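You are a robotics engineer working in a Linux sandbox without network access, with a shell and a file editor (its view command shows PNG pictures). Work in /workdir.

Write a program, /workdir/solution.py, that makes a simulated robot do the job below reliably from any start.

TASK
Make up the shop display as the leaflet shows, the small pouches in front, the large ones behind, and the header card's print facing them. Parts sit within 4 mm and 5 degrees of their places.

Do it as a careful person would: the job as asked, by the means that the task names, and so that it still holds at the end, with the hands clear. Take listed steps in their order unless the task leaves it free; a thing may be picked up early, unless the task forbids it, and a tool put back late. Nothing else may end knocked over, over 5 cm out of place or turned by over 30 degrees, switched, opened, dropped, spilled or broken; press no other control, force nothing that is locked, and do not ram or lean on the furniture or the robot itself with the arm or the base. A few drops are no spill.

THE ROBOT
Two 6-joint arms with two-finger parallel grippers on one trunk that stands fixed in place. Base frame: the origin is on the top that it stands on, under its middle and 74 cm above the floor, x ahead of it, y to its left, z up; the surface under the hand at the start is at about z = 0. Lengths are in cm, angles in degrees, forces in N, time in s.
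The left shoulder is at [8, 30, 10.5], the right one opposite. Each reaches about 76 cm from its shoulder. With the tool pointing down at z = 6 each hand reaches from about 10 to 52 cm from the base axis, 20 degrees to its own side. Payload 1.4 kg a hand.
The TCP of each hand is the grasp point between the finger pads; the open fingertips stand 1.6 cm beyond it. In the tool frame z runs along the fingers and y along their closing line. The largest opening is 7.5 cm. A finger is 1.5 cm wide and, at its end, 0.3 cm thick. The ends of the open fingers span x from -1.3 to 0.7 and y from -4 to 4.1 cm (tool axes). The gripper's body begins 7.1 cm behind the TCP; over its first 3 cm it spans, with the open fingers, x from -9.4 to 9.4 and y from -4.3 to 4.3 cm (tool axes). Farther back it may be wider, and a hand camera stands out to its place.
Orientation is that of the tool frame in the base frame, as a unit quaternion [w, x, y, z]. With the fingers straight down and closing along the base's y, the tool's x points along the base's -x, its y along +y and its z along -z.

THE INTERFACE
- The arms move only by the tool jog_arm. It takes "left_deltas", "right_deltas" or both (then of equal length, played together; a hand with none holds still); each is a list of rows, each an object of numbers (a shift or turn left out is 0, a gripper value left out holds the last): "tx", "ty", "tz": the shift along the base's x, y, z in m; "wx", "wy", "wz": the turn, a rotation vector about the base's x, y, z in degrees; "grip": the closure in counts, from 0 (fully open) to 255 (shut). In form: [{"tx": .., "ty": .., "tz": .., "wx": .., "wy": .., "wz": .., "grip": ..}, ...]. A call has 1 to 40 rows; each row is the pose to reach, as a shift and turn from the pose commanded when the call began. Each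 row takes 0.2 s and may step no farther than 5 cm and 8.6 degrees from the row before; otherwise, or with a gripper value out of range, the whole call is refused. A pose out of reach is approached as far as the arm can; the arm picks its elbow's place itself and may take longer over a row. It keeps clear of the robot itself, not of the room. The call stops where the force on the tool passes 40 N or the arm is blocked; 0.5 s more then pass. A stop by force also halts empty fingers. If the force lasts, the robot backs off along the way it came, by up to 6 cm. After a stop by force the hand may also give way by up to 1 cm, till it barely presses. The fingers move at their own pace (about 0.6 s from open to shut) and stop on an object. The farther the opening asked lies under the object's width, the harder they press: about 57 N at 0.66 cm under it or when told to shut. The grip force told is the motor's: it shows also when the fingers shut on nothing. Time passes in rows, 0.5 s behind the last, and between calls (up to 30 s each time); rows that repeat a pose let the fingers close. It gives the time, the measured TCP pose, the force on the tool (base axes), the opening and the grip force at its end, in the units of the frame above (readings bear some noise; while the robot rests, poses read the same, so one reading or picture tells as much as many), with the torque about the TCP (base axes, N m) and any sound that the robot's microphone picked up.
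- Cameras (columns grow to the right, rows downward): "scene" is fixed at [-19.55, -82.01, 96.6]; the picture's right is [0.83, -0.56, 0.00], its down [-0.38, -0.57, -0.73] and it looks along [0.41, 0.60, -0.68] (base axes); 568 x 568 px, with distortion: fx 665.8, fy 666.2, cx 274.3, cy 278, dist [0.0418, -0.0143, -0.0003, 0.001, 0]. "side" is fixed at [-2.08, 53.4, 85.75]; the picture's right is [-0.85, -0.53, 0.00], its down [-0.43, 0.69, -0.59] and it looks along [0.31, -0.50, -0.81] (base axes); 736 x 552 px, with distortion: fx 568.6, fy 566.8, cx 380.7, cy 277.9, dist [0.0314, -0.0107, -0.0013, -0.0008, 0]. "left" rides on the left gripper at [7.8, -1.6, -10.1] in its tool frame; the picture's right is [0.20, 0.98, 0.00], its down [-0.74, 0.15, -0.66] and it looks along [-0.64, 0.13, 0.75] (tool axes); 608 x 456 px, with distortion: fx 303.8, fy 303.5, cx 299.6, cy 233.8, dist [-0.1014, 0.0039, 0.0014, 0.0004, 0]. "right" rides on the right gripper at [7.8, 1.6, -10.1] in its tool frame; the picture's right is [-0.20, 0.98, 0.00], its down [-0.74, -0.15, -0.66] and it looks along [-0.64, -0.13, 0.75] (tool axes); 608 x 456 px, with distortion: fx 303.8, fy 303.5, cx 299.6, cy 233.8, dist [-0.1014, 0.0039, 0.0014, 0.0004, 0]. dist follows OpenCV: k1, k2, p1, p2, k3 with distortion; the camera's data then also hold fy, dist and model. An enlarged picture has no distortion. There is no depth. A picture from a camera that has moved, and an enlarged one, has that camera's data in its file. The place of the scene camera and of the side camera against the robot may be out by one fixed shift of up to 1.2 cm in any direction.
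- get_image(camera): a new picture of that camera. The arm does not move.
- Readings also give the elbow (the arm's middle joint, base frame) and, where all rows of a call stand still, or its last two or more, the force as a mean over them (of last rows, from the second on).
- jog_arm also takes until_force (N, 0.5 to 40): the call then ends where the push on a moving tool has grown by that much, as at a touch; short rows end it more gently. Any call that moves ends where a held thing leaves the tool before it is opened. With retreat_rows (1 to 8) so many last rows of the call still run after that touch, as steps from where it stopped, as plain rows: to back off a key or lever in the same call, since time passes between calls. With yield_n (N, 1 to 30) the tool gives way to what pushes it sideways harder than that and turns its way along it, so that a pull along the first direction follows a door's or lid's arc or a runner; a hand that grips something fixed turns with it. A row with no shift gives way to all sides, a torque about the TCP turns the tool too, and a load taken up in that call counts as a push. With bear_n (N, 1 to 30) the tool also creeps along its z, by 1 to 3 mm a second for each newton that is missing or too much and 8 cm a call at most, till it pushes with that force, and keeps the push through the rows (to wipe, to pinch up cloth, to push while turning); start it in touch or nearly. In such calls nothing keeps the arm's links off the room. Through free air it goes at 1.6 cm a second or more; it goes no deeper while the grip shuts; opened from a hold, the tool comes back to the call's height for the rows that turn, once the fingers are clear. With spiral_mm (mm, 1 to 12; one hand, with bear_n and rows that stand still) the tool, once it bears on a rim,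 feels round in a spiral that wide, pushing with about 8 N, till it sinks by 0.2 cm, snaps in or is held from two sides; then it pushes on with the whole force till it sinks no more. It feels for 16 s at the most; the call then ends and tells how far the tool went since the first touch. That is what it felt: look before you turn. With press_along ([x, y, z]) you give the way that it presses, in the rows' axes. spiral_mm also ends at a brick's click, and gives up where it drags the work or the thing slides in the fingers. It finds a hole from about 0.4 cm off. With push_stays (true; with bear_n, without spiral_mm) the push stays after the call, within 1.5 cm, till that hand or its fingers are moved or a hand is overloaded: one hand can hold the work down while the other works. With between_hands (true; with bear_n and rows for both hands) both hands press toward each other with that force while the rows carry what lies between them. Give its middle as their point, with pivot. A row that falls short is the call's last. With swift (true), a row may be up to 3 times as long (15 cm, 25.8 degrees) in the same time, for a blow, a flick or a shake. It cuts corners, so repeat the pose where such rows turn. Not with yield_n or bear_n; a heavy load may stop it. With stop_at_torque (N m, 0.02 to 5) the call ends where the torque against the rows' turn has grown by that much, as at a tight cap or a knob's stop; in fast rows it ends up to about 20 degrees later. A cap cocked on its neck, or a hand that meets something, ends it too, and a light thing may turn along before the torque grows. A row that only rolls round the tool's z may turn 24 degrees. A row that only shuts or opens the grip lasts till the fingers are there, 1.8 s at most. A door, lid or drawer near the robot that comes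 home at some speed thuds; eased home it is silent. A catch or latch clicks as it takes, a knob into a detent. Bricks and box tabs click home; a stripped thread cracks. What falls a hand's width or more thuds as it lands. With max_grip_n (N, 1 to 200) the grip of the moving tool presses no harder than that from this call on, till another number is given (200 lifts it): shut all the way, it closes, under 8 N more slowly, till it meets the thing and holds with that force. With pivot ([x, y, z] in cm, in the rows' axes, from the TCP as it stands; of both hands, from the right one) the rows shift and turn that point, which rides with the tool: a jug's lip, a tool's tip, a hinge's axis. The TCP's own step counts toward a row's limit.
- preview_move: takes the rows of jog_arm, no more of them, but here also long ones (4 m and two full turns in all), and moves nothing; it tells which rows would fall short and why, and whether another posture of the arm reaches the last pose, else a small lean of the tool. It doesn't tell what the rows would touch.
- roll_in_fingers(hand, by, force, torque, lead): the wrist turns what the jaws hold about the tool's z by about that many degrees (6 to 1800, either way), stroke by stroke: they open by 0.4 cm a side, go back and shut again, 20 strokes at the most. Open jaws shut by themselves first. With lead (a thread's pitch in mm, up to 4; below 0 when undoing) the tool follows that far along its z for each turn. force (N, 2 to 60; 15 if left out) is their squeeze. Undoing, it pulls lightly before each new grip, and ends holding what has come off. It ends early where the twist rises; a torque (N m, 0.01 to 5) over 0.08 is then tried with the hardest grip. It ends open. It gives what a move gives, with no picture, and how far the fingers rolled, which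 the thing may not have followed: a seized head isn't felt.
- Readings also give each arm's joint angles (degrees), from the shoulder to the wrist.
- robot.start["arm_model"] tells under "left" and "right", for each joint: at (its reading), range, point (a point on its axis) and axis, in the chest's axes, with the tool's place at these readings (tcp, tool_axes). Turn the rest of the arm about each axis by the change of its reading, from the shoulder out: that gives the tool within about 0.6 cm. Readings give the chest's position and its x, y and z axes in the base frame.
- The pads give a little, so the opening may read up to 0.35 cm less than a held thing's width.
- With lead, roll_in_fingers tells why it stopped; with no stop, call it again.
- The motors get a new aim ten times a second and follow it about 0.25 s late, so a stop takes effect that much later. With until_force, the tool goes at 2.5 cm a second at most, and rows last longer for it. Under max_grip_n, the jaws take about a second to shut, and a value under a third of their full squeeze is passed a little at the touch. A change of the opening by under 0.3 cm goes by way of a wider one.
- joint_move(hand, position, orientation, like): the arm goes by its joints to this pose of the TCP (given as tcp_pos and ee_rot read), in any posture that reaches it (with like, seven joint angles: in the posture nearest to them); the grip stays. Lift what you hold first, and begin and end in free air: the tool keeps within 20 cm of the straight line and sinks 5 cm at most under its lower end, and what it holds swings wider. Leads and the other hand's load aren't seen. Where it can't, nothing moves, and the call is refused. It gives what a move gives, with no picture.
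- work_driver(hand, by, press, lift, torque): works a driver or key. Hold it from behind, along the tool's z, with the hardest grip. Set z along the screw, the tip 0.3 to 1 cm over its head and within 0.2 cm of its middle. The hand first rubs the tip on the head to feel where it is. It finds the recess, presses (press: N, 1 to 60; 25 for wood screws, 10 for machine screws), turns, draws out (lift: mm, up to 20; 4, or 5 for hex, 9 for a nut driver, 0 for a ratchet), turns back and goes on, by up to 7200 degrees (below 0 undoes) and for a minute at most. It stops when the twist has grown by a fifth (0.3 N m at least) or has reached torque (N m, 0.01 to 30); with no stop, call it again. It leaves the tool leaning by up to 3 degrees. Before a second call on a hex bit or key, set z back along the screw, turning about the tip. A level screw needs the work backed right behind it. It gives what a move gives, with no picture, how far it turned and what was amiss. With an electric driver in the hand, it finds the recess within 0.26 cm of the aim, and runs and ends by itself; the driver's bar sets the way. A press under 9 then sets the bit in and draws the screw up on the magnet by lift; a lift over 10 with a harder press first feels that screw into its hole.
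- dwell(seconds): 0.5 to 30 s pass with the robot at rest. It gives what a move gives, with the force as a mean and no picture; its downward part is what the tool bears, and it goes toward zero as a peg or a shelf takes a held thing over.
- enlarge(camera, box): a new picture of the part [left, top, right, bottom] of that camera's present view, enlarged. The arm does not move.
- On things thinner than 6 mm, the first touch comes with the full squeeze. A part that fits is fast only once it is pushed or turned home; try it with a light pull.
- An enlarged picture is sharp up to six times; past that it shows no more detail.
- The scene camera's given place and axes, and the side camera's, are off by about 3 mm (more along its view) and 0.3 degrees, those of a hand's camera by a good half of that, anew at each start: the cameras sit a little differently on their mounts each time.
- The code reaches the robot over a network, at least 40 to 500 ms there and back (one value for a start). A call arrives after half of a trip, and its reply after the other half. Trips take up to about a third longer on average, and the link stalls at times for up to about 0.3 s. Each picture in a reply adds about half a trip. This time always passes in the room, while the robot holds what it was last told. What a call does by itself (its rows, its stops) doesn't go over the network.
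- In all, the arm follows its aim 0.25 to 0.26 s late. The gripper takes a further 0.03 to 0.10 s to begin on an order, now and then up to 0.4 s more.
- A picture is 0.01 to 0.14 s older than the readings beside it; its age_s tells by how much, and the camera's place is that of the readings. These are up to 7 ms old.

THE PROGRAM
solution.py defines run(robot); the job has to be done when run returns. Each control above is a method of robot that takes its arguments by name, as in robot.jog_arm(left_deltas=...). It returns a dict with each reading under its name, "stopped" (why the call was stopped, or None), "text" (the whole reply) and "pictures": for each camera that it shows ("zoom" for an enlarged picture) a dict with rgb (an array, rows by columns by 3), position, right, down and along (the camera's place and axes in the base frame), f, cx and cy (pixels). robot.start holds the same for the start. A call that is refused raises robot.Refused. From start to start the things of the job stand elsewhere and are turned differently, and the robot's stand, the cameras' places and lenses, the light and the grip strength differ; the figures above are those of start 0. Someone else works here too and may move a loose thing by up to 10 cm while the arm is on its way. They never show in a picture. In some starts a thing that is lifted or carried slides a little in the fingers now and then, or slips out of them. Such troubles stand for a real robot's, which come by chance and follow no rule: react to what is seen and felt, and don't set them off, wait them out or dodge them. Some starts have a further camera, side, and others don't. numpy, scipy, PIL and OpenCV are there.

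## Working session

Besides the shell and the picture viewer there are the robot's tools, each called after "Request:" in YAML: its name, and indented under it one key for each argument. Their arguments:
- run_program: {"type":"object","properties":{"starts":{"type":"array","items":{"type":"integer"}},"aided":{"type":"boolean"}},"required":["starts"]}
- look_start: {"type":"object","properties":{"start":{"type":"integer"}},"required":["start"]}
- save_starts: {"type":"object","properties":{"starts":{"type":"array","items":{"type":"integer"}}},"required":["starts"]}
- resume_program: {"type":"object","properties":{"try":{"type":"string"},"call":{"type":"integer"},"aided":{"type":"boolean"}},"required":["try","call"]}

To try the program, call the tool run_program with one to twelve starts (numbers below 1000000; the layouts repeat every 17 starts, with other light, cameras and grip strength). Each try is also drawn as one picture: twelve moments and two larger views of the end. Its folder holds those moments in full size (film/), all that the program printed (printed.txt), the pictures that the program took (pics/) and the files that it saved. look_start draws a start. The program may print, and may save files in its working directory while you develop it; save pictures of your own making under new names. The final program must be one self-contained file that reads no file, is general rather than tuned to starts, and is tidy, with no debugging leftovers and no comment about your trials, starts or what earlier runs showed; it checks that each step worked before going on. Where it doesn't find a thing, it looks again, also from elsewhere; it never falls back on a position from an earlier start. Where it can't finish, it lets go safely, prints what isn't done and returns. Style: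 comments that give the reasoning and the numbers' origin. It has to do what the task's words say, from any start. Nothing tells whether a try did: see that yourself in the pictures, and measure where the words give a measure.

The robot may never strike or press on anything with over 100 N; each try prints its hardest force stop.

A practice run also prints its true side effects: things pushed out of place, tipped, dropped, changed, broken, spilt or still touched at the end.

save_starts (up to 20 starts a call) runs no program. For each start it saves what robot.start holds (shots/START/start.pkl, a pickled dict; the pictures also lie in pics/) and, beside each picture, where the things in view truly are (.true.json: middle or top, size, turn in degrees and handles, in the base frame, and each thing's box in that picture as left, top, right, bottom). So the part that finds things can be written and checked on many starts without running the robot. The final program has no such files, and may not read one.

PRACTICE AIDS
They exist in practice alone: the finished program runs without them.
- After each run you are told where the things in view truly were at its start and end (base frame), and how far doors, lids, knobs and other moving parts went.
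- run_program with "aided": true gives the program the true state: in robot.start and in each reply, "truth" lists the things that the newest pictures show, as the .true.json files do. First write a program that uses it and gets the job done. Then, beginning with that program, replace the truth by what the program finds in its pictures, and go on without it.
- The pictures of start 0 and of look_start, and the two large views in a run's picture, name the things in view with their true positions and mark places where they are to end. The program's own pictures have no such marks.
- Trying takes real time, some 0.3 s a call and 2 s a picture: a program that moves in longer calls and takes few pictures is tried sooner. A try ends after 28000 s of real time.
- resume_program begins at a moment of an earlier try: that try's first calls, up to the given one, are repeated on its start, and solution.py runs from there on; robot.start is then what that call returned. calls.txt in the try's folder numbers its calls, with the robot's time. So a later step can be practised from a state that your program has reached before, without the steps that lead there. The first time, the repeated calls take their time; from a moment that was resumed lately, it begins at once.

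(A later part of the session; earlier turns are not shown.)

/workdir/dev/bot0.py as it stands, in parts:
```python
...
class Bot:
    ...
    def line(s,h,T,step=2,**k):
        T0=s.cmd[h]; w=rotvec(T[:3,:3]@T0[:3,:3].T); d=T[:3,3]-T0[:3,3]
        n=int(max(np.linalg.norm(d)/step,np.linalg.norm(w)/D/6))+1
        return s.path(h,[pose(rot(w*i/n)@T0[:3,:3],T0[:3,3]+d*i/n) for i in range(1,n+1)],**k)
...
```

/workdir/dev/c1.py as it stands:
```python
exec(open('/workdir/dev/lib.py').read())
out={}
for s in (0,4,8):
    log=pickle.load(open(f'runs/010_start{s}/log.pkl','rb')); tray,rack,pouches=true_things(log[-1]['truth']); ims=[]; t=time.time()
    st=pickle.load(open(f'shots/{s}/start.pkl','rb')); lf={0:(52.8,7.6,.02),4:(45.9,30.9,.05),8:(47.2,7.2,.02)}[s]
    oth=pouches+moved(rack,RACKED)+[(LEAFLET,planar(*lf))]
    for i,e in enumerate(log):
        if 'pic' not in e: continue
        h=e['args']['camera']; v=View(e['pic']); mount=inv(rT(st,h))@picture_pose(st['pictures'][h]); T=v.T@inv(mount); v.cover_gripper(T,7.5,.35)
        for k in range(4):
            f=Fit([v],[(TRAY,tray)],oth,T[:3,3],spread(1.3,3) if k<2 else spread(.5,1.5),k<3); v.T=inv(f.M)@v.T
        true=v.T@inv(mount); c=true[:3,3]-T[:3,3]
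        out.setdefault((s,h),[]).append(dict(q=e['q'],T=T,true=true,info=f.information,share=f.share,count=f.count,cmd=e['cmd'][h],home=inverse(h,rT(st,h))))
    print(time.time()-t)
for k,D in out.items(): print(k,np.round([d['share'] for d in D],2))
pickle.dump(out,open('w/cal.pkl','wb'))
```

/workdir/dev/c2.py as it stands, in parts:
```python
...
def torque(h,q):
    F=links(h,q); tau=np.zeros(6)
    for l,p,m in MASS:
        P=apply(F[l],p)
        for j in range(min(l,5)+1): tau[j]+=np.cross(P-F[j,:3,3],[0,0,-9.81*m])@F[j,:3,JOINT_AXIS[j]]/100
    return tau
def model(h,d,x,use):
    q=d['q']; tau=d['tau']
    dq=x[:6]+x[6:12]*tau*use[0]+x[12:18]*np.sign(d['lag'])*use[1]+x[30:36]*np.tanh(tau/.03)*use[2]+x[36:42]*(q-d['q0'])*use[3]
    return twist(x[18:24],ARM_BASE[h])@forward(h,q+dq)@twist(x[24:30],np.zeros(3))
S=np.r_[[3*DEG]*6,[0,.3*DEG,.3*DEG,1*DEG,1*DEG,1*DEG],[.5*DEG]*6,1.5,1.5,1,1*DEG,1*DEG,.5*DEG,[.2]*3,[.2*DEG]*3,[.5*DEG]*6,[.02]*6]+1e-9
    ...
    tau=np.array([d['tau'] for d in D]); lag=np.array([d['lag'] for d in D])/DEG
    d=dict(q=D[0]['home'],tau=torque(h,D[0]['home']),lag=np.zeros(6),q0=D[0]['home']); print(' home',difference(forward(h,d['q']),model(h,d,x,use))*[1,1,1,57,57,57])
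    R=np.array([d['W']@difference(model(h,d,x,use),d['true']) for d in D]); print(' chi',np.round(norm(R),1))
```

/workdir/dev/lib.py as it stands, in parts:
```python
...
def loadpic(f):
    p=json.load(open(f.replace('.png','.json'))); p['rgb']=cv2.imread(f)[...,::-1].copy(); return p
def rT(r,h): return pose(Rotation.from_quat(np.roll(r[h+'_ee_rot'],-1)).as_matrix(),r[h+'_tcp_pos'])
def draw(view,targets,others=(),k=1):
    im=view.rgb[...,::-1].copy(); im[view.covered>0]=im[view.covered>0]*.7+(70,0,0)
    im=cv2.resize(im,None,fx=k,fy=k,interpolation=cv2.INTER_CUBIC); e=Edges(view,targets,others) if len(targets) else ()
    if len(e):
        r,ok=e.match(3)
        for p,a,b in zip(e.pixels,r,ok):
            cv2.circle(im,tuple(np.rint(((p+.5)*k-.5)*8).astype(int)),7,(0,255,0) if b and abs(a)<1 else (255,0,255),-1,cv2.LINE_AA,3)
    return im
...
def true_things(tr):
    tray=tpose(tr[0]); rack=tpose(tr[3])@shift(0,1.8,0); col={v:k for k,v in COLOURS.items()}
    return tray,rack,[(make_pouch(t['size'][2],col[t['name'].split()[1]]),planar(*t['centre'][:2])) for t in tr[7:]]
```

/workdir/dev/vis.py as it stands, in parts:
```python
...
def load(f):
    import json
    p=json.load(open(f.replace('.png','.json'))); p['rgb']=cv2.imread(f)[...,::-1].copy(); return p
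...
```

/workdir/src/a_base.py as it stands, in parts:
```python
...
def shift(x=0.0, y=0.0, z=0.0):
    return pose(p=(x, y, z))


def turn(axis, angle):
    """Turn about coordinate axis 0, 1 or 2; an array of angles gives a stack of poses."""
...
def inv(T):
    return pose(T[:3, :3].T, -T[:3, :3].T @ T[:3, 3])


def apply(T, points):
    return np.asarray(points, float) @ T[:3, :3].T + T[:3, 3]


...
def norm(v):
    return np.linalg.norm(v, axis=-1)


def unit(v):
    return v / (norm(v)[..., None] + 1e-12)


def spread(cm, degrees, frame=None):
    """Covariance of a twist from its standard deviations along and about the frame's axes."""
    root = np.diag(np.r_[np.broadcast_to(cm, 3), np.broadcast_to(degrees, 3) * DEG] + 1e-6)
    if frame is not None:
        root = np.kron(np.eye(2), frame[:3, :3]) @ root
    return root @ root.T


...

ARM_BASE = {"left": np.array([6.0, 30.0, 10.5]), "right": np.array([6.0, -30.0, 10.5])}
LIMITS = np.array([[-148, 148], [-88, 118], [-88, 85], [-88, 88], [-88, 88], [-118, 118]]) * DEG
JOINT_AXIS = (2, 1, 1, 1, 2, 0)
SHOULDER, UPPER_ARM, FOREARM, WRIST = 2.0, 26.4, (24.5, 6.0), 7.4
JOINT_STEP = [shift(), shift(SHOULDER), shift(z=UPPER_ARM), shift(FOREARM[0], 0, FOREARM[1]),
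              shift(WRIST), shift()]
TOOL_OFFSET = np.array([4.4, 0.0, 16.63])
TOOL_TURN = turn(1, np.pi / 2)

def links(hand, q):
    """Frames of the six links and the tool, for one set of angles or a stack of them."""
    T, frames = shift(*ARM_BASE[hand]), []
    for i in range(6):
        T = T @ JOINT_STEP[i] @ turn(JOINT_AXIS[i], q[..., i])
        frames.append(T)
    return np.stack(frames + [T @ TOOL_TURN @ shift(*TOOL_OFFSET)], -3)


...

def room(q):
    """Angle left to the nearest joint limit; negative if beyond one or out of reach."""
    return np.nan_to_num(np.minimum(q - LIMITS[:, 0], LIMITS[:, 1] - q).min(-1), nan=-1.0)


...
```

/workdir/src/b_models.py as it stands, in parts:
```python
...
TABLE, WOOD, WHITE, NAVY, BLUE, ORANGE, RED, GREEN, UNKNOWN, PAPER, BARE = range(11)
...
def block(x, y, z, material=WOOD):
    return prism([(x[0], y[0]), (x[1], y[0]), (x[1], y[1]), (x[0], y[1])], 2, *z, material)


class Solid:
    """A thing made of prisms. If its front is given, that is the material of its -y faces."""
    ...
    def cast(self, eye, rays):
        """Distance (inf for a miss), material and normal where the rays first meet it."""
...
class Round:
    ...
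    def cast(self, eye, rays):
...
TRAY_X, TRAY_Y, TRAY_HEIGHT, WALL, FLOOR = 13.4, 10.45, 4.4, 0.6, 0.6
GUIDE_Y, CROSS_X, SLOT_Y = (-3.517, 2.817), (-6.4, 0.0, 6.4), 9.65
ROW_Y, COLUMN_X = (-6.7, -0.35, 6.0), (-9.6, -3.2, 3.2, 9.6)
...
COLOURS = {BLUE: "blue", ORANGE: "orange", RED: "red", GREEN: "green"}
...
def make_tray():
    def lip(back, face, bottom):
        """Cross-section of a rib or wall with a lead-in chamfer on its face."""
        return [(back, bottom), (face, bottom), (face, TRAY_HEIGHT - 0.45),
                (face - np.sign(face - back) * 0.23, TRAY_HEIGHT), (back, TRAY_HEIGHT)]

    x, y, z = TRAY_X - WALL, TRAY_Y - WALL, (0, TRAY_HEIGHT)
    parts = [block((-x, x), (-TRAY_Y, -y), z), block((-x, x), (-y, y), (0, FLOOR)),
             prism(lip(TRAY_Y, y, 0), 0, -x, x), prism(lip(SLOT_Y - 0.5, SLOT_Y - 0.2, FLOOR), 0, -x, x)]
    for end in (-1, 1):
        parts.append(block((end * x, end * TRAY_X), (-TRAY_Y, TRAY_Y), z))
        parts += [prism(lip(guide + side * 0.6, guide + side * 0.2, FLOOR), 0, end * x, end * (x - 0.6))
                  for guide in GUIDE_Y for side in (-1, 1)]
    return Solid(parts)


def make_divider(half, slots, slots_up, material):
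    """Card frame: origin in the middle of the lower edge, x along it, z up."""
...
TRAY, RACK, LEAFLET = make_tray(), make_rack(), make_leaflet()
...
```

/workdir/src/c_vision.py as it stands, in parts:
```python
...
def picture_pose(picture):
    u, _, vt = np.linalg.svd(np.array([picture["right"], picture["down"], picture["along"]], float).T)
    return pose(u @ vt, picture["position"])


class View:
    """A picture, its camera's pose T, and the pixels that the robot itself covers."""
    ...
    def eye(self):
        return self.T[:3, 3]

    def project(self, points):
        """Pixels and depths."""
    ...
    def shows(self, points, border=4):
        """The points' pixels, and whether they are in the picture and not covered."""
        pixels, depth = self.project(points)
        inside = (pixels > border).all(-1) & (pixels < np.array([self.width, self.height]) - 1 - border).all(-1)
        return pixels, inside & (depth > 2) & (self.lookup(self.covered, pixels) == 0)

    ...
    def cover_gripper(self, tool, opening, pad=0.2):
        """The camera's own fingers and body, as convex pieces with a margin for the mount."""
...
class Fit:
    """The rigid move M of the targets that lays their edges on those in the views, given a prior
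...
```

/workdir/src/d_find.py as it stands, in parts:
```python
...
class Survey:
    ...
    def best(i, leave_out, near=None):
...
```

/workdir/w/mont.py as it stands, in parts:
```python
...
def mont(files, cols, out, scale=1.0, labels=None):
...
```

View /workdir/start0/pics/000_side.png

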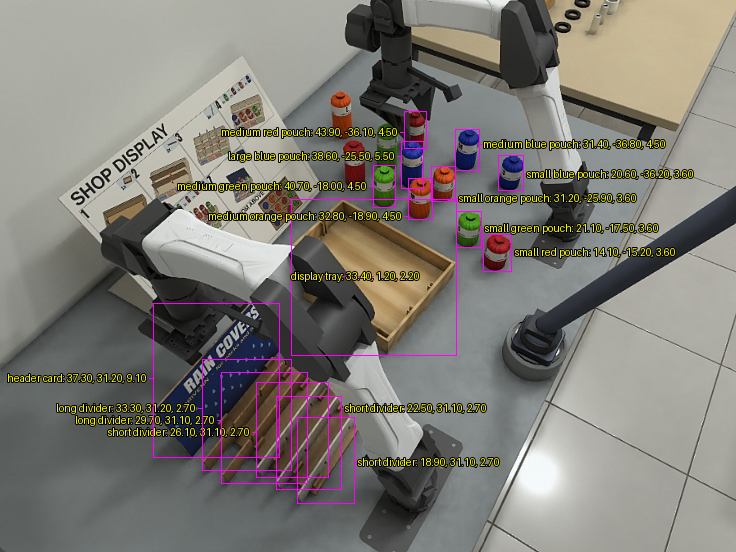

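View /workdir/start0/pics/000_scene.png

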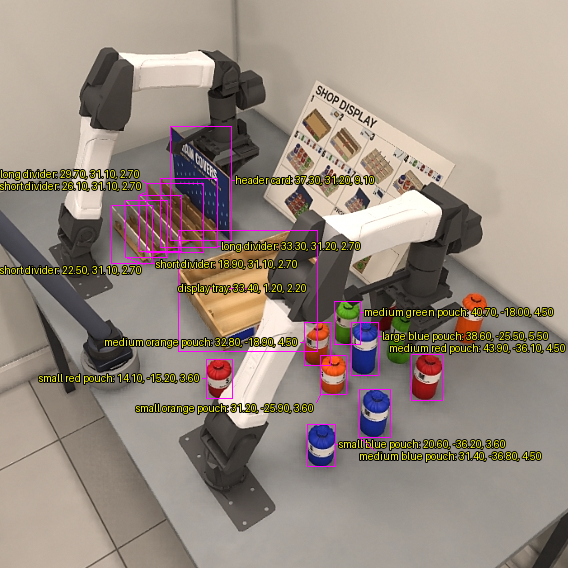

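```bash
cd /workdir && python dev/c2.py 2>&1 | grep -v chi | cut -c1-260; python - <<'E'
import pickle
st=pickle.load(open('shots/0/start.pkl','rb'))
print(st.keys()); print([ (j['range']) for j in st['arm_model']['left']['joints']] if 'joints' in st['arm_model']['left'] else st['arm_model']['left'])
print({k:v for k,v in st['pictures']['scene'].items() if k!='rgb'})
log=pickle.load(open('runs/010_start0/log.pkl','rb')); print(log[2]['r']['text']); print(log[2]['r'].keys())
E
cat runs/009_start0/pics/*zoom*.json | head -3; ls runs/009_start0/pics
```

```text
0 left 26
(0, 0, 0, 0) 66 0.112 0.26 | (1, 0, 0, 0) 56 0.104 0.26 | (1, 1, 0, 0) 49 0.094 0.22 | (1, 0, 1, 0) 49 0.101 0.24 | (1, 0, 0, 1) 54 0.107 0.23 | (1, 1, 1, 1) 38 0.089 0.2 | 
 off [ 1.037  0.437 -0.349 -2.994 -2.082  1.903] comp [-0.     0.06   0.104  0.049 -0.173 -0.   ] 
 lag [-0.091  0.011  0.004  0.004 -0.017 -0.047] play [ 0.     0.118 -0.01   0.092  0.22  -0.   ] 
 scale [-0.001 -0.001  0.001 -0.001 -0.    -0.   ] base [-1.3   -0.086 -0.209] [ 0.349 -1.436  0.028] mount [-0.4    0.21   0.286] [-0.142 -0.043 -0.004]
 home [ 0.269  0.286 -0.513 -1.624 -3.246 -0.792]
0 right 25
(0, 0, 0, 0) 78 0.198 0.27 | (1, 0, 0, 0) 61 0.153 0.27 | (1, 1, 0, 0) 55 0.163 0.24 | (1, 0, 1, 0) 59 0.162 0.3 | (1, 0, 0, 1) 52 0.148 0.23 | (1, 1, 1, 1) 47 0.159 0.25 | 
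 off [ 0.17   1.106  0.297  3.567 -0.997  0.945] comp [ 0.    -0.113 -0.027  0.006 -0.275 -0.   ] 
 lag [-0.062  0.015  0.007 -0.006  0.006 -0.099] play [-0.     0.097  0.008  0.064  0.125  0.   ] 
 scale [-0.     0.015 -0.004 -0.014 -0.006 -0.002] base [ 1.599  0.081 -0.635] [-0.016 -1.361  0.005] mount [-0.091  0.086  0.003] [-0.038  0.016 -0.002]
 home [ 0.076  0.035  0.257 -1.048  2.733 -0.729]
4 left 26
(0, 0, 0, 0) 96 0.162 0.45 | (1, 0, 0, 0) 77 0.159 0.33 | (1, 1, 0, 0) 71 0.143 0.33 | (1, 0, 1, 0) 64 0.145 0.32 | (1, 0, 0, 1) 70 0.143 0.32 | (1, 1, 1, 1) 57 0.151 0.31 | 
 off [ 0.366  0.115 -1.029  2.882  0.246 -1.165] comp [ 0.    -0.076  0.19   0.366  0.387 -0.   ] 
 lag [-0.086 -0.03  -0.012 -0.021 -0.001 -0.071] play [ 0.     0.159 -0.027  0.193  0.098  0.   ] 
 scale [ 0.     0.021  0.003  0.003 -0.003 -0.   ] base [ 1.132 -0.172 -0.425] [ 0.114 -0.713  0.01 ] mount [-0.143  0.108 -0.013] [-0.112 -0.132 -0.012]
 home [0.046 0.146 0.523 0.528 1.756 1.534]
4 right 26
(0, 0, 0, 0) 104 0.229 0.36 | (1, 0, 0, 0) 91 0.2 0.36 | (1, 1, 0, 0) 83 0.197 0.33 | (1, 0, 1, 0) 90 0.186 0.36 | (1, 0, 0, 1) 91 0.201 0.36 | (1, 1, 1, 1) 78 0.205 0.33 | 
 off [ 0.454  0.959 -0.762  6.26  -0.592  3.324] comp [-0.     0.053  0.072  0.137 -0.185  0.   ] 
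 lag [-0.057 -0.029 -0.017 -0.023  0.055 -0.042] play [ 0.     0.025 -0.021  0.076  0.219 -0.   ] 
 scale [-0.004  0.003  0.004 -0.002 -0.005 -0.   ] base [ 2.621 -0.232 -0.607] [ 0.052 -1.352  0.013] mount [ 0.07  -0.124 -0.156] [ 0.072 -0.048  0.018]
 home [ 0.11  -0.035  0.372 -0.915  5.882 -2.811]
8 left 24
(0, 0, 0, 0) 67 0.181 0.32 | (1, 0, 0, 0) 56 0.17 0.31 | (1, 1, 0, 0) 53 0.155 0.3 | (1, 0, 1, 0) 54 0.17 0.31 | (1, 0, 0, 1) 54 0.169 0.28 | (1, 1, 1, 1) 50 0.164 0.32 | 
 off [ 0.954 -0.1    0.566 -0.037 -2.929 -0.367] comp [-0.     0.104 -0.144  0.726  0.011 -0.   ] 
 lag [-0.043  0.013 -0.01  -0.01   0.017 -0.012] play [-0.    -0.186  0.015  0.139  0.032  0.   ] 
 scale [-0.002 -0.005  0.001  0.002 -0.01  -0.001] base [-0.106  0.308 -0.06 ] [ 0.002 -0.173  0.025] mount [ 0.378 -0.104 -0.254] [-0.133 -0.173  0.006]
 home [-0.558 -0.24   0.299 -2.649  0.554  1.395]
8 right 21
(0, 0, 0, 0) 68 0.242 0.49 | (1, 0, 0, 0) 53 0.172 0.45 | (1, 1, 0, 0) 51 0.176 0.43 | (1, 0, 1, 0) 50 0.166 0.43 | (1, 0, 0, 1) 49 0.166 0.45 | (1, 1, 1, 1) 44 0.158 0.45 | 
 off [ 0.269 -0.138  0.252 -0.134  0.008 -0.926] comp [-0.     0.068  0.058  0.076 -0.511  0.   ] 
 lag [ 0.014  0.011  0.015 -0.027 -0.012 -0.018] play [ 0.    -0.004  0.007  0.19  -0.13  -0.   ] 
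 scale [-0.006 -0.003 -0.001 -0.005 -0.02  -0.   ] base [0.188 0.069 0.051] [ 0.099 -0.485  0.007] mount [-0.155 -0.027  0.177] [ 0.191 -0.101 -0.002]
 home [ 0.106  0.142 -0.249 -0.048  0.395  1.201]
dict_keys(['stopped', 'text', 't', 'left_tcp_pos', 'left_ee_rot', 'left_wrist_force', 'left_moment', 'left_opening', 'left_gripper_force', 'left_joint angles', 'left_elbow', 'right_tcp_pos', 'right_ee_rot', 'right_wrist_force', 'right_moment', 'right_opening', 'right_gripper_force', 'right_joint angles', 'right_elbow', 'chest position', 'chest axes', 'pictures', 'arm_model'])
{'at': [0.37, 26.41, 0.0, 75.86, 80.64, 89.92, 0.41], 'range': [[-148.0, 173.0], [-88.0, 118.0], [0.0, 0.0], [2.0, 175.0], [-88.0, 88.0], [2.0, 178.0], [-118.0, 118.0]], 'point': [[6.0, 30.0, -4.09], [8.0, 29.98, 0.0], [8.0, 29.98, 0.0], [19.74, 29.91, 23.65], [44.96, 29.74, 24.3], [48.53, 29.72, 16.71], [44.4, 29.74, 13.39]], 'axis': [[0.0, 0.0, -1.0], [0.0065, 1.0, 0.0], [0.0, 0.0, 0.0], [0.0065, 1.0, 0.0], [0.0065, 1.0, 0.0], [0.9987, -0.0065, -0.0509], [0.0509, 0.0011, 0.9987]], 'slides': [False, False, False, False, False, False, False], 'tcp': [39.34, 29.73, 0.53], 'tool_axes': [[-0.9987, -0.0007, 0.0509], [-0.0008, 1.0, -0.001], [-0.0509, -0.0011, -0.9987]]}
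{'position': array([-19.55, -82.01,  96.6 ]), 'right': array([ 0.827 , -0.5622,  0.    ]), 'down': array([-0.3842, -0.5651, -0.7301]), 'along': array([ 0.4105,  0.6038, -0.6834]), 'f': 665.8, 'cx': 274.3, 'cy': 278.0, 'fy': 666.2, 'dist': array([ 0.0418, -0.0143, -0.0003,  0.001 ,  0.    ]), 'model': 'radial', 'age_s': 0.029}
t: 7.4
left_tcp_pos: [30.84, 51.05, 25.92]
left_ee_rot: [0.536, -0.282, 0.77, 0.2]
left_wrist_force: [1.0, 0.1, 3.5]
left_moment: [-0.03, 0.11, 0.04]
left_opening: 7.49
left_gripper_force: 0.1
left_joint angles: [-39.9, -34.5, 0.0, 124.3, 20.3, 90.7, -0.1]
left_elbow: [-4.05, 21.88, 32.31]
right_tcp_pos: [40.88, -29.68, 25.34]
right_ee_rot: [0.192, 0.001, 0.981, 0.006]
right_wrist_force: [-0.4, 0.1, -1.6]
right_moment: [-0.01, 0.01, 0.0]
right_opening: 7.5
right_gripper_force: 0.0
right_joint angles: [0.2, 13.9, 0.0, 58.6, 85.4, 89.4, 0.4]
right_elbow: [14.22, -29.97, 36.05]
left joints allow a turn about the tool's z of: [120.0, -120.0]
chest position: [-0.0, -0.01, 10.5]
chest axes: [[1.0, 0.0, 0.0], [0.0, 1.0, 0.0], [0.0, 0.0, 1.0]]
dict_keys(['stopped', 'text', 't', 'left_tcp_pos', 'left_ee_rot', 'left_wrist_force', 'left_moment', 'left_opening', 'left_gripper_force', 'left_joint angles', 'left_elbow', 'right_tcp_pos', 'right_ee_rot', 'right_wrist_force', 'right_moment', 'right_opening', 'right_gripper_force', 'right_joint angles', 'right_elbow', "left joints allow a turn about the tool's z of", 'chest position', 'chest axes', 'truth'])
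{"position": [-19.55, -82.01, 96.6], "right": [0.827, -0.5622, 0.0], "down": [-0.3842, -0.5651, -0.7301], "along": [0.4105, 0.6038, -0.6834], "f": 2150.7, "cx": 333.4, "cy": 261.3, "age_s": 0.037}{"position": [-19.55, -82.01, 96.6], "right": [0.827, -0.5622, 0.0], "down": [-0.3842, -0.5651, -0.7301], "along": [0.4105, 0.6038, -0.6834], "f": 2061.8, "cx": 555.1, "cy": 527.6, "age_s": 0.024}{"position": [-19.55, -82.01, 96.6], "right": [0.827, -0.5622, 0.0], "down": [-0.3842, -0.5651, -0.7301], "along": [0.4105, 0.6038, -0.6834], "f": 1165.4, "cx": 157.9, "cy": 150.2, "age_s": 0.043}{"position": [-2.08, 53.4, 85.75], "right": [-0.8496, -0.5275, 0.0], "down": [-0.4256, 0.6855, -0.5908], "along": [0.3116, -0.5019, -0.8069], "f": 1593.5, "cx": 408.9, "cy": 300.0, "age_s": 0.03}{"position": [-2.08, 53.4, 85.75], "right": [-0.8496, -0.5275, 0.0], "down": [-0.4256, 0.6855, -0.5908], "along": [0.3116, -0.5019, -0.8069], "f": 1138.3, "cx": 608.6, "cy": 53.9, "age_s": 0.04}{"position": [-2.08, 53.4, 85.75], "right": [-0.8496, -0.5275, 0.0], "down": [-0.4256, 0.6855, -0.5908], "along": [0.3116, -0.5019, -0.8069], "f": 1105.8, "cx": 269.5, "cy": 487.7, "age_s": 0.04}000_left.json
000_left.png
000_right.json
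000_right.png
000_scene.json
000_scene.png
000_side.json
000_side.png
009_scene.json
009_scene.png
010_zoom.json
010_zoom.png
011_zoom.json
011_zoom.png
012_zoom.json
012_zoom.png
013_side.json
013_side.png
014_zoom.json
014_zoom.png
015_zoom.json
015_zoom.png
016_zoom.json
016_zoom.png
```

```bash
cd /workdir && cat > dev/p1.py <<'E'
exec(open('/workdir/dev/lib.py').read())
ims=[]
for s in (0,1,2,4,7,8,10,12,13,14,15):
  for c in sys.argv[1:]:
    v=View(loadpic(sorted(glob.glob(f'runs/009_start{s}/pics/*{c}.png'))[-1]))
    ims.append(cv2.resize(v.rgb[...,::-1],(480,400),interpolation=cv2.INTER_AREA))
mont(ims,4,'w/a.png',1)
E
python dev/p1.py scene
```

```text
(no output)
```

View /workdir/w/a.png

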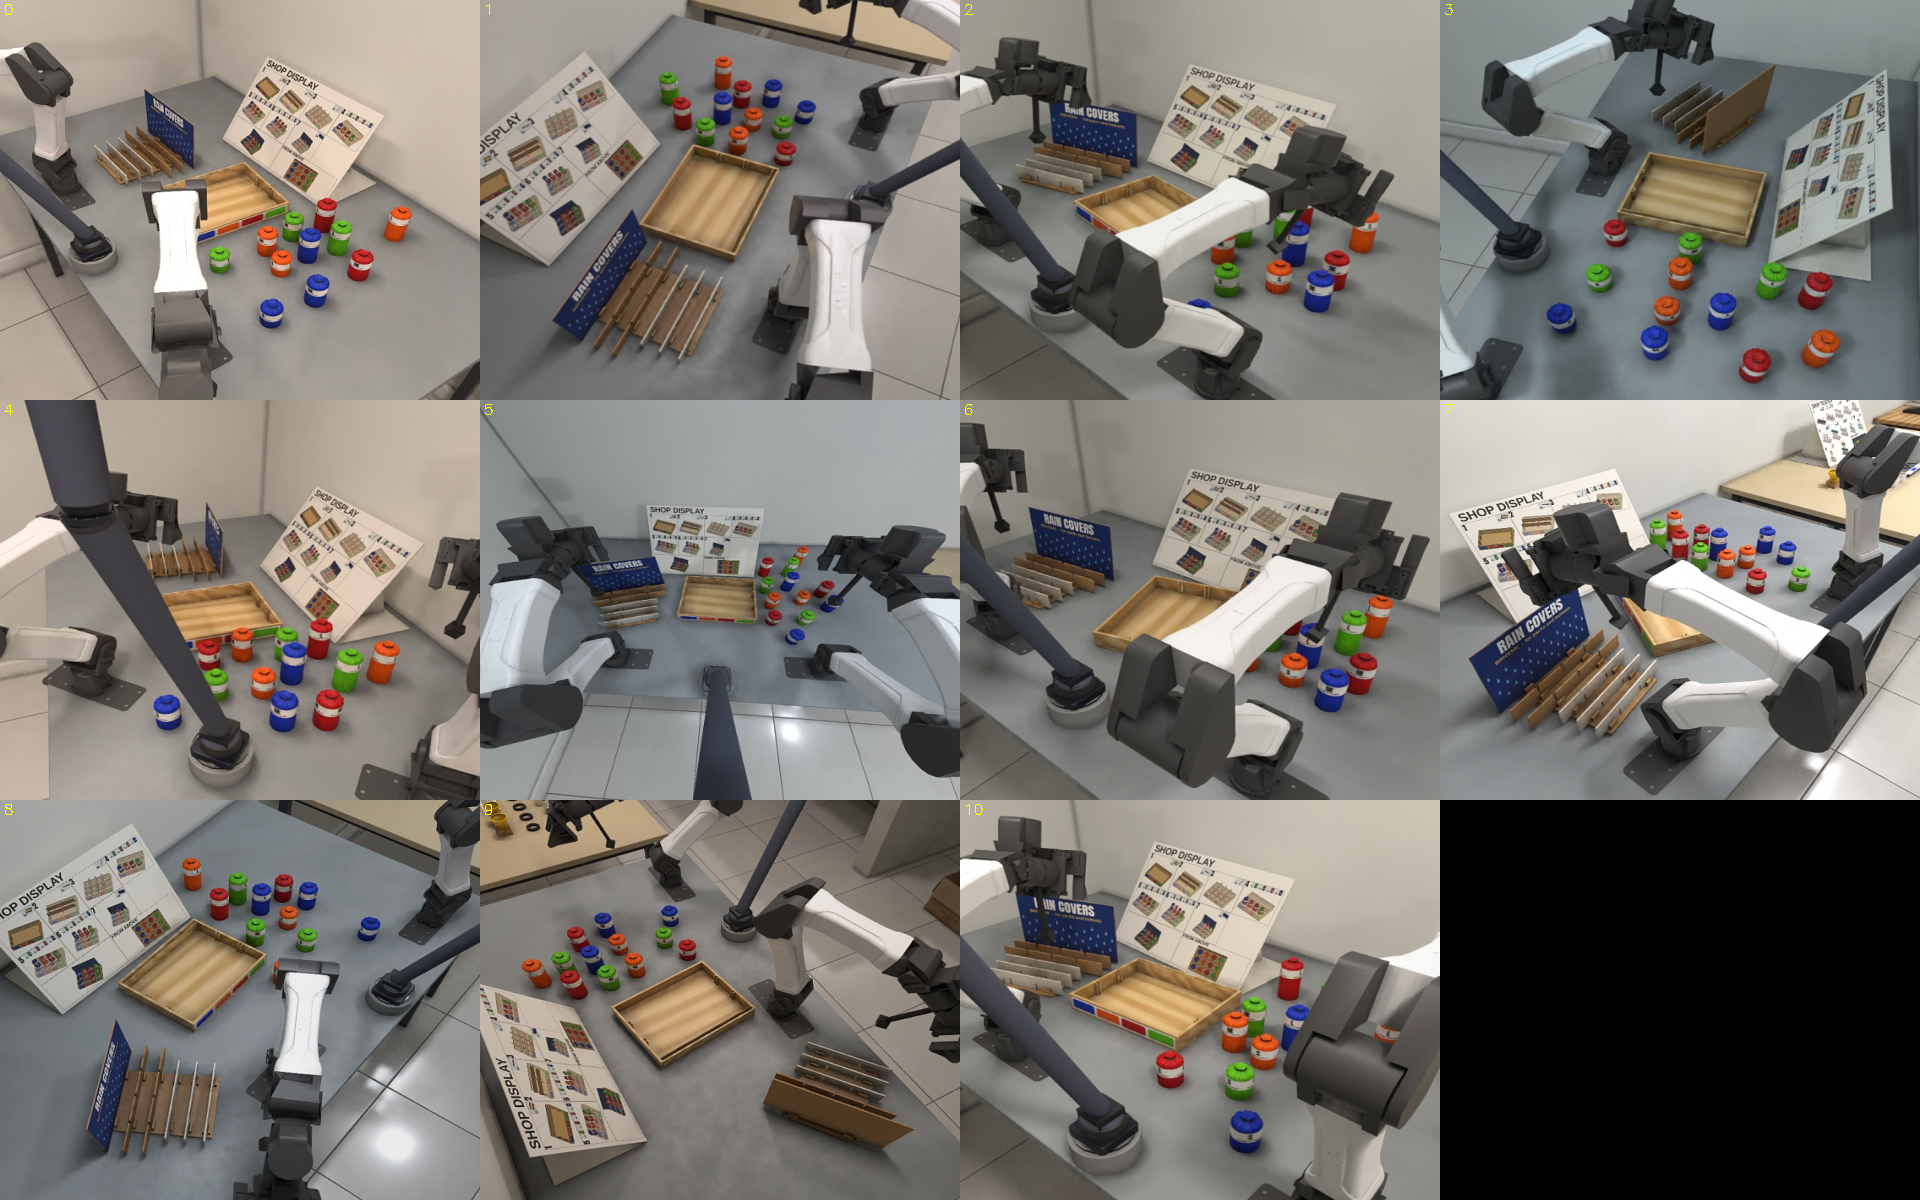

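```bash
cd /workdir && python - <<'E'
import re
s=open('src/a_base.py').read()
a=s.index('def links(hand, q):'); b=s.index('def room(q):')
s=s[:a]+'''def links(base, q):
    """Frames of the six links and the tool, for one set of angles or a stack of them."""
    T, frames = base, []
    for i in range(6):
        T = T @ JOINT_STEP[i] @ turn(JOINT_AXIS[i], q[..., i])
        frames.append(T)
    return np.stack(frames + [T @ TOOL_TURN @ shift(*TOOL_OFFSET)], -3)


def forward(base, q):
    return links(base, q)[..., 6, :, :]


def inverse(base, T):
    """Angles (elbow up) that give the tool pose T, or a stack of them; NaN if out of reach."""
    wrist = inv(base) @ T @ shift(*-TOOL_OFFSET) @ TOOL_TURN.T
    x, y, z = np.moveaxis(wrist[..., :3, 3], -1, 0)
    swing = np.arctan2(y, x)
    M = turn(2, -swing) @ wrist
    pitch, yaw = np.arctan2(-M[..., 2, 0], M[..., 0, 0]), np.arcsin(np.clip(M[..., 1, 0], -1, 1))
    N = turn(2, -yaw) @ turn(1, -pitch) @ M
    r, h = np.hypot(x, y) - SHOULDER - WRIST * np.cos(pitch), z + WRIST * np.sin(pitch)
    d, fore = np.hypot(r, h), np.hypot(*FOREARM)
    d = np.where((d > 3) & (d < UPPER_ARM + fore - 0.3), d, np.nan)
    shoulder = np.arctan2(r, h) - np.arccos((UPPER_ARM ** 2 + d * d - fore ** 2) / (2 * UPPER_ARM * d))
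    slope = (np.arctan2(UPPER_ARM * np.cos(shoulder) - h, r - UPPER_ARM * np.sin(shoulder))
             + np.arctan2(FOREARM[1], FOREARM[0]))
    return np.stack([swing, shoulder, slope - shoulder, (pitch - slope + np.pi) % (2 * np.pi) - np.pi, yaw,
                     np.arctan2(N[..., 2, 1], N[..., 1, 1])], -1)


'''+s[b:]
s=s.replace('''ARM_BASE = {"left": np.array([6.0, 30.0, 10.5]), "right": np.array([6.0, -30.0, 10.5])}''','''ARM_BASE = {"left": shift(6.0, 30.0, 10.5), "right": shift(6.0, -30.0, 10.5)}''')
open('src/a_base.py','w').write(s)
E
cat > dev/m1.py <<'E'
exec(open('/workdir/dev/lib.py').read())
data=pickle.load(open('w/cal.pkl','rb'))
ims=[]
for s in (0,4,8):
    log=pickle.load(open(f'runs/010_start{s}/log.pkl','rb')); tray,rack,pouches=true_things(log[-1]['truth'])
    st=pickle.load(open(f'shots/{s}/start.pkl','rb')); best=[]
    for h in ARM_BASE:
        mount=inv(rT(st,h))@picture_pose(st['pictures'][h])
        for e,d in zip([e for e in log if 'pic' in e and e['args']['camera']==h],data[s,h]):
            v=View(e['pic'],d['true']@mount); eye=apply(inv(tray),v.eye); v.cover_gripper(d['true'],7.5)
            ok=v.shows(apply(tray,[(x,-10.45,2) for x in np.linspace(-13,13,9)]))[1].mean()
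            if d['share']>.65 and eye[1]<-14: best.append((ok*(-eye[1]-10.45)/norm(eye-(0,-10.45,2))**2,v))
    for sc,v in sorted(best,key=lambda b:-b[0])[:2]:
        X,Z=np.meshgrid(np.arange(-14,14,.02),np.arange(5,-.5,-.02)); P=apply(tray,np.stack([X,X*0-10.45,Z],-1))
        im=cv2.remap(v.rgb[...,::-1].copy(),v.project(P)[0].astype(np.float32),None,cv2.INTER_CUBIC)
        for x in range(-14,14): cv2.line(im,((x+14)*50,0),((x+14)*50,30 if x%5 else 275),(255,255,255),1)
        for z in range(0,5): cv2.line(im,(0,(5-z)*50),(1400,(5-z)*50),(0,255,255),1)
        ims.append(im)
cv2.imwrite('w/a.png',np.vstack(ims))
E
python dev/m1.py
```

```text
(no output)
```

View /workdir/w/a.png

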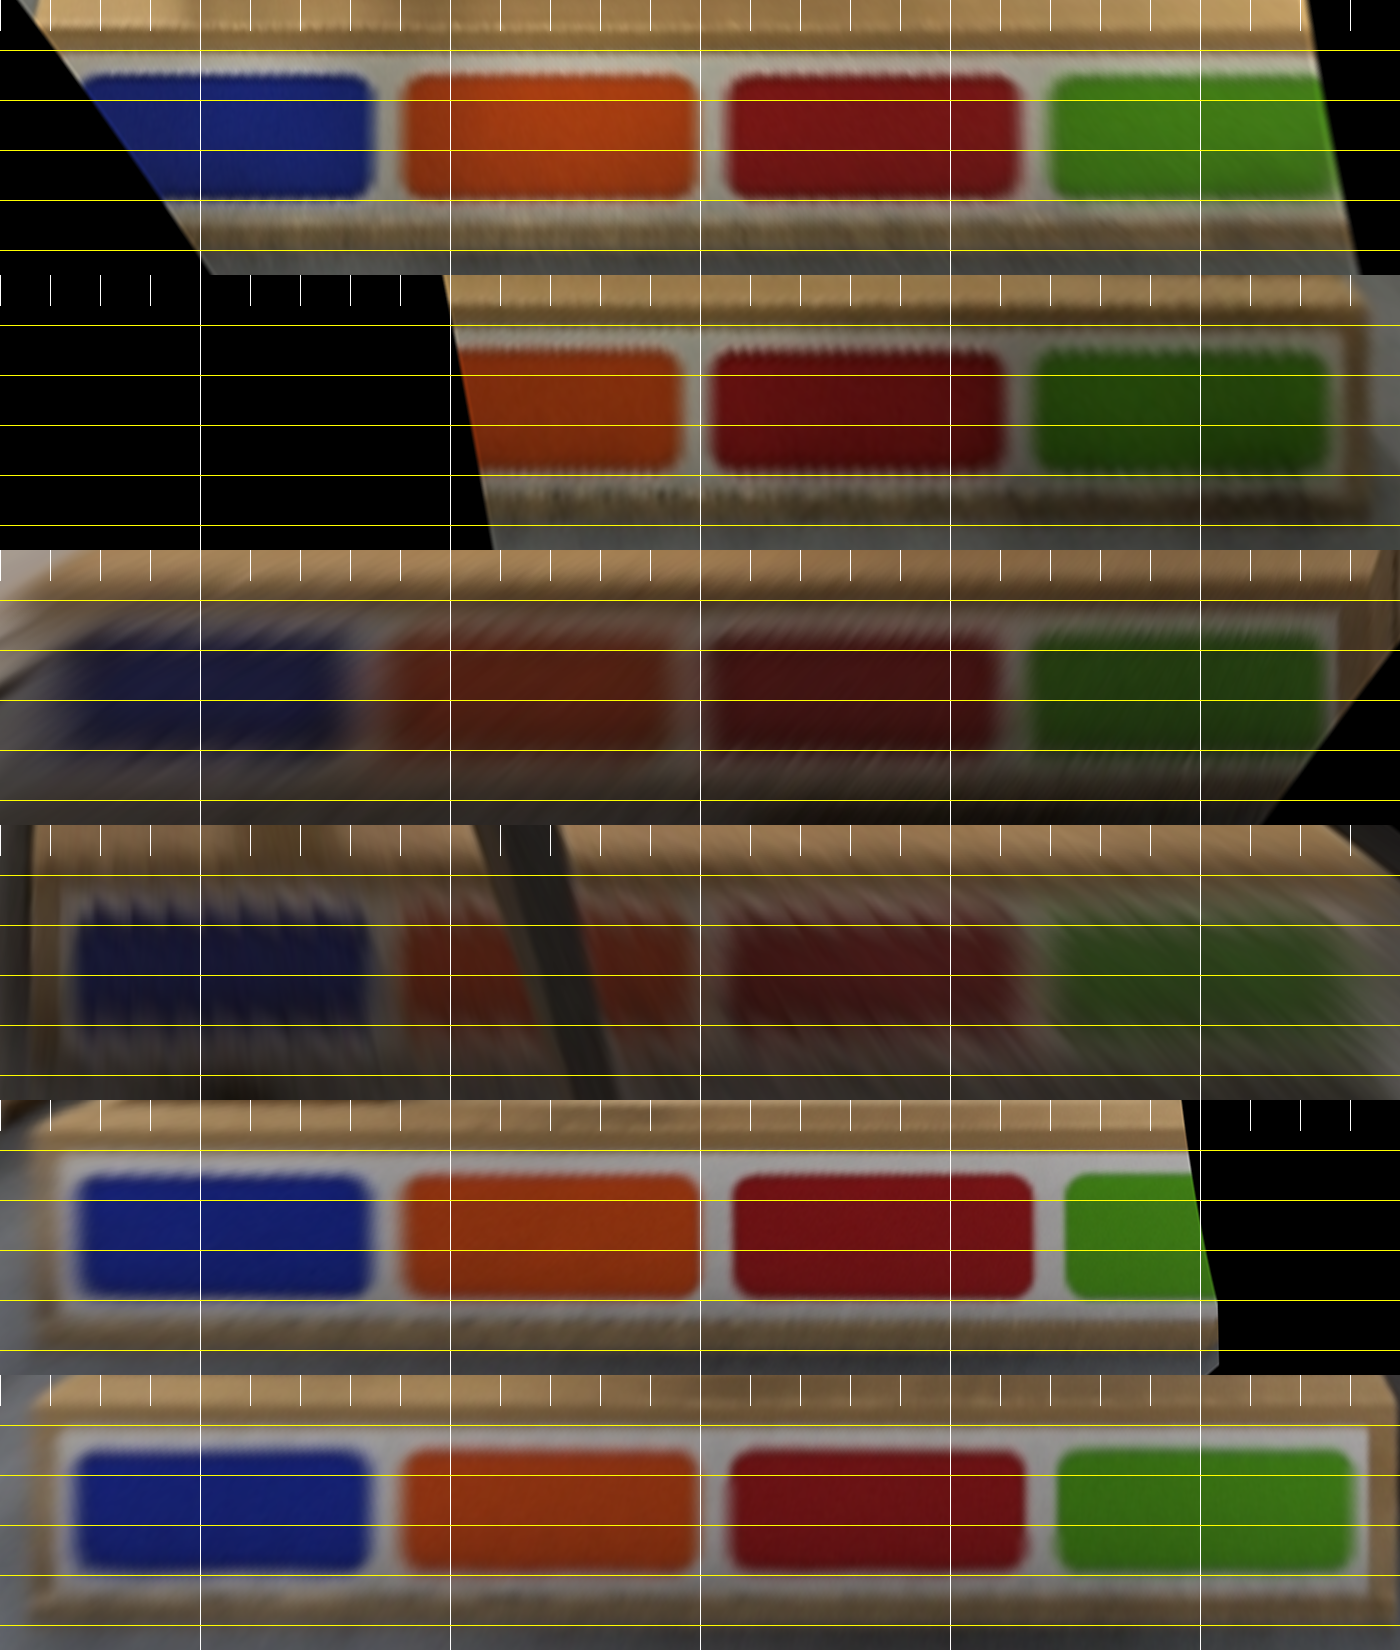

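```bash
cd /workdir && python - <<'E'
s=open('src/b_models.py').read()
s=s.replace('''                  for guide in GUIDE_Y for side in (-1, 1)]
    return Solid(parts)''','''                  for guide in GUIDE_Y for side in (-1, 1)]
    parts.append(block((-x, x), (-TRAY_Y - 0.004, -TRAY_Y), (0.6, 3.9), WHITE))
    parts += [block((column - 2.9, column + 2.9), (-TRAY_Y - 0.008, -TRAY_Y), (1.05, 3.45), colour)
              for column, colour in zip(COLUMN_X, COLOURS)]
    return Solid(parts)''')
open('src/b_models.py','w').write(s)
E
sed -i 's/home=inverse(h,rT(st,h))/home=inverse(ARM_BASE[h],rT(st,h))/' dev/c1.py
sed -i "s/links(h,q)/links(ARM_BASE[h],q)/; s/twist(x\[18:24\],ARM_BASE\[h\])@forward(h,q+dq)/twist(x[18:24],ARM_BASE[h][:3,3])@forward(ARM_BASE[h],q+dq)/; s/inverse(h,/inverse(ARM_BASE[h],/g; s/forward(h,d/forward(ARM_BASE[h],d/" dev/c2.py
python dev/c1.py; python dev/c2.py | grep '^(0' | cut -c1-200
cat > dev/m2.py <<'E'
exec(open('/workdir/dev/lib.py').read())
data=pickle.load(open('w/cal.pkl','rb'))
C=[]
for s in (0,4,8):
    log=pickle.load(open(f'runs/010_start{s}/log.pkl','rb')); tray,rack,pouches=true_things(log[-1]['truth'])
    st=pickle.load(open(f'shots/{s}/start.pkl','rb'))
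    for h in ARM_BASE:
        mount=inv(rT(st,h))@picture_pose(st['pictures'][h])
        for e,d in zip([e for e in log if 'pic' in e and e['args']['camera']==h],data[s,h]):
            if d['share']<.65: continue
            v=View(e['pic'],d['true']@mount); v.cover_gripper(d['true'],7.5)
            for i,(so,T) in enumerate(pouches):
                P=apply(T,[(x,y,z) for x in(-2,2) for y in (-2,2) for z in (0,so.high[2])])
                rest=pouches[:i]+pouches[i+1:]+[(TRAY,tray)]
                if v.shows(P)[1].all() and (cast(rest,v.eye,unit(P-v.eye))[0]>norm(P-v.eye)).all(): C.append((norm(v.eye-P.mean(0)),v,so,T,rest))
C.sort(key=lambda c:c[0]); print(len(C)); ims=[]
pickle.dump([(v,so.high[2],so.materials[0],T,rest) for d,v,so,T,rest in C[:40]],open('w/pv.pkl','wb'))
for d,v,so,T,rest in C[:24:2]:
    f=Fit([v],[(so,T)],rest,T[:3,3],spread((.5,.5,.1),.3)); im=draw(v,[(so,f.M@T)],rest,3)
    c=(v.project(T[:3,3]+(0,0,so.high[2]/2))[0]*3).astype(int); im=cv2.copyMakeBorder(im,200,200,200,200,0)[c[1]:c[1]+400,c[0]:c[0]+400]; ims.append(im); print(round(d),f.x[:3],round(f.share,2))
mont(ims,4,'w/a.png',1)
E
python dev/m2.py
```

```text
38.90616512298584
36.12111854553223
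32.27244734764099
(0, 'left') [0.94 0.73 0.86 0.84 0.9  0.83 0.85 0.89 0.74 0.88 0.75 0.82 0.88 0.84 0.78 0.72 0.83 0.8  0.83 0.78 0.73 0.76 0.84 0.75 0.74 0.89]
(0, 'right') [0.81 0.7  0.73 0.87 0.77 0.81 0.86 0.87 0.91 0.79 0.8  0.63 0.71 0.74 0.81 0.8  0.84 0.84 0.96 0.63 0.87 0.85 0.87 0.77 0.88 0.89]
(4, 'left') [0.76 0.78 0.82 0.81 0.77 0.7  0.78 0.8  0.61 0.79 0.81 0.84 0.9  0.77 0.73 0.76 0.76 0.78 0.58 0.64 0.8  0.63 0.74 0.93 0.95 0.78]
(4, 'right') [0.75 0.79 0.76 0.8  0.82 0.81 0.79 0.76 0.88 0.85 0.81 0.64 0.78 0.83 0.81 0.79 0.81 0.77 0.83 0.82 0.78 0.77 0.81 0.84 0.74 0.76]
(8, 'left') [0.84 0.89 0.89 0.77 0.79 0.86 0.85 0.77 0.68 0.89 0.56 0.79 0.87 0.81 0.79 0.84 0.84 0.84 0.57 0.76 0.55 0.87 0.84 0.77 0.75 0.7 ]
(8, 'right') [0.81 0.81 0.78 0.78 0.49 0.6  0.87 0.85 0.78 0.79 0.52 0.8  0.72 0.4  0.84 0.56 0.74 0.81 0.77 0.83 0.78 0.61 0.58 0.59 0.47 0.83]
(0, 0, 0, 0) 67 0.11 0.25 | (1, 0, 0, 0) 57 0.098 0.26 | (1, 1, 0, 0) 49 0.087 0.21 | (1, 0, 1, 0) 48 0.092 0.24 | (1, 0, 0, 1) 55 0.103 0.24 | (1, 1, 1, 1) 37 0.084 0.2 | 
(0, 0, 0, 0) 82 0.154 0.29 | (1, 0, 0, 0) 61 0.14 0.25 | (1, 1, 0, 0) 56 0.127 0.22 | (1, 0, 1, 0) 58 0.132 0.22 | (1, 0, 0, 1) 52 0.136 0.22 | (1, 1, 1, 1) 48 0.131 0.21 | 
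(0, 0, 0, 0) 87 0.151 0.37 | (1, 0, 0, 0) 68 0.137 0.27 | (1, 1, 0, 0) 61 0.127 0.32 | (1, 0, 1, 0) 55 0.111 0.31 | (1, 0, 0, 1) 61 0.126 0.3 | (1, 1, 1, 1) 48 0.121 0.27 | 
(0, 0, 0, 0) 93 0.246 0.37 | (1, 0, 0, 0) 81 0.207 0.37 | (1, 1, 0, 0) 72 0.203 0.33 | (1, 0, 1, 0) 79 0.2 0.37 | (1, 0, 0, 1) 80 0.21 0.38 | (1, 1, 1, 1) 67 0.196 0.33 | 
(0, 0, 0, 0) 64 0.136 0.31 | (1, 0, 0, 0) 51 0.116 0.22 | (1, 1, 0, 0) 46 0.099 0.26 | (1, 0, 1, 0) 49 0.115 0.22 | (1, 0, 0, 1) 48 0.122 0.24 | (1, 1, 1, 1) 41 0.091 0.24 | 
(0, 0, 0, 0) 59 0.163 0.37 | (1, 0, 0, 0) 43 0.129 0.28 | (1, 1, 0, 0) 43 0.136 0.29 | (1, 0, 1, 0) 42 0.116 0.27 | (1, 0, 0, 1) 39 0.128 0.21 | (1, 1, 1, 1) 35 0.123 0.21 | 
81
20 [ 0.271 -0.137  0.006] 0.74
22 [ 0.013 -0.15   0.008] 0.66
23 [-0.009 -0.127  0.001] 0.85
24 [-0.08  -0.179 -0.   ] 0.75
26 [ 0.301 -0.132 -0.017] 0.48
27 [ 0.255  0.224 -0.008] 0.82
27 [ 0.251 -0.265  0.044] 0.54
28 [ 0.16  -0.039  0.019] 0.57
28 [-0.048 -0.125  0.005] 0.58
29 [-0.055 -0.29  -0.005] 0.76
30 [-0.087 -0.002 -0.002] 0.65
30 [ 0.176 -0.028 -0.008] 0.59
```

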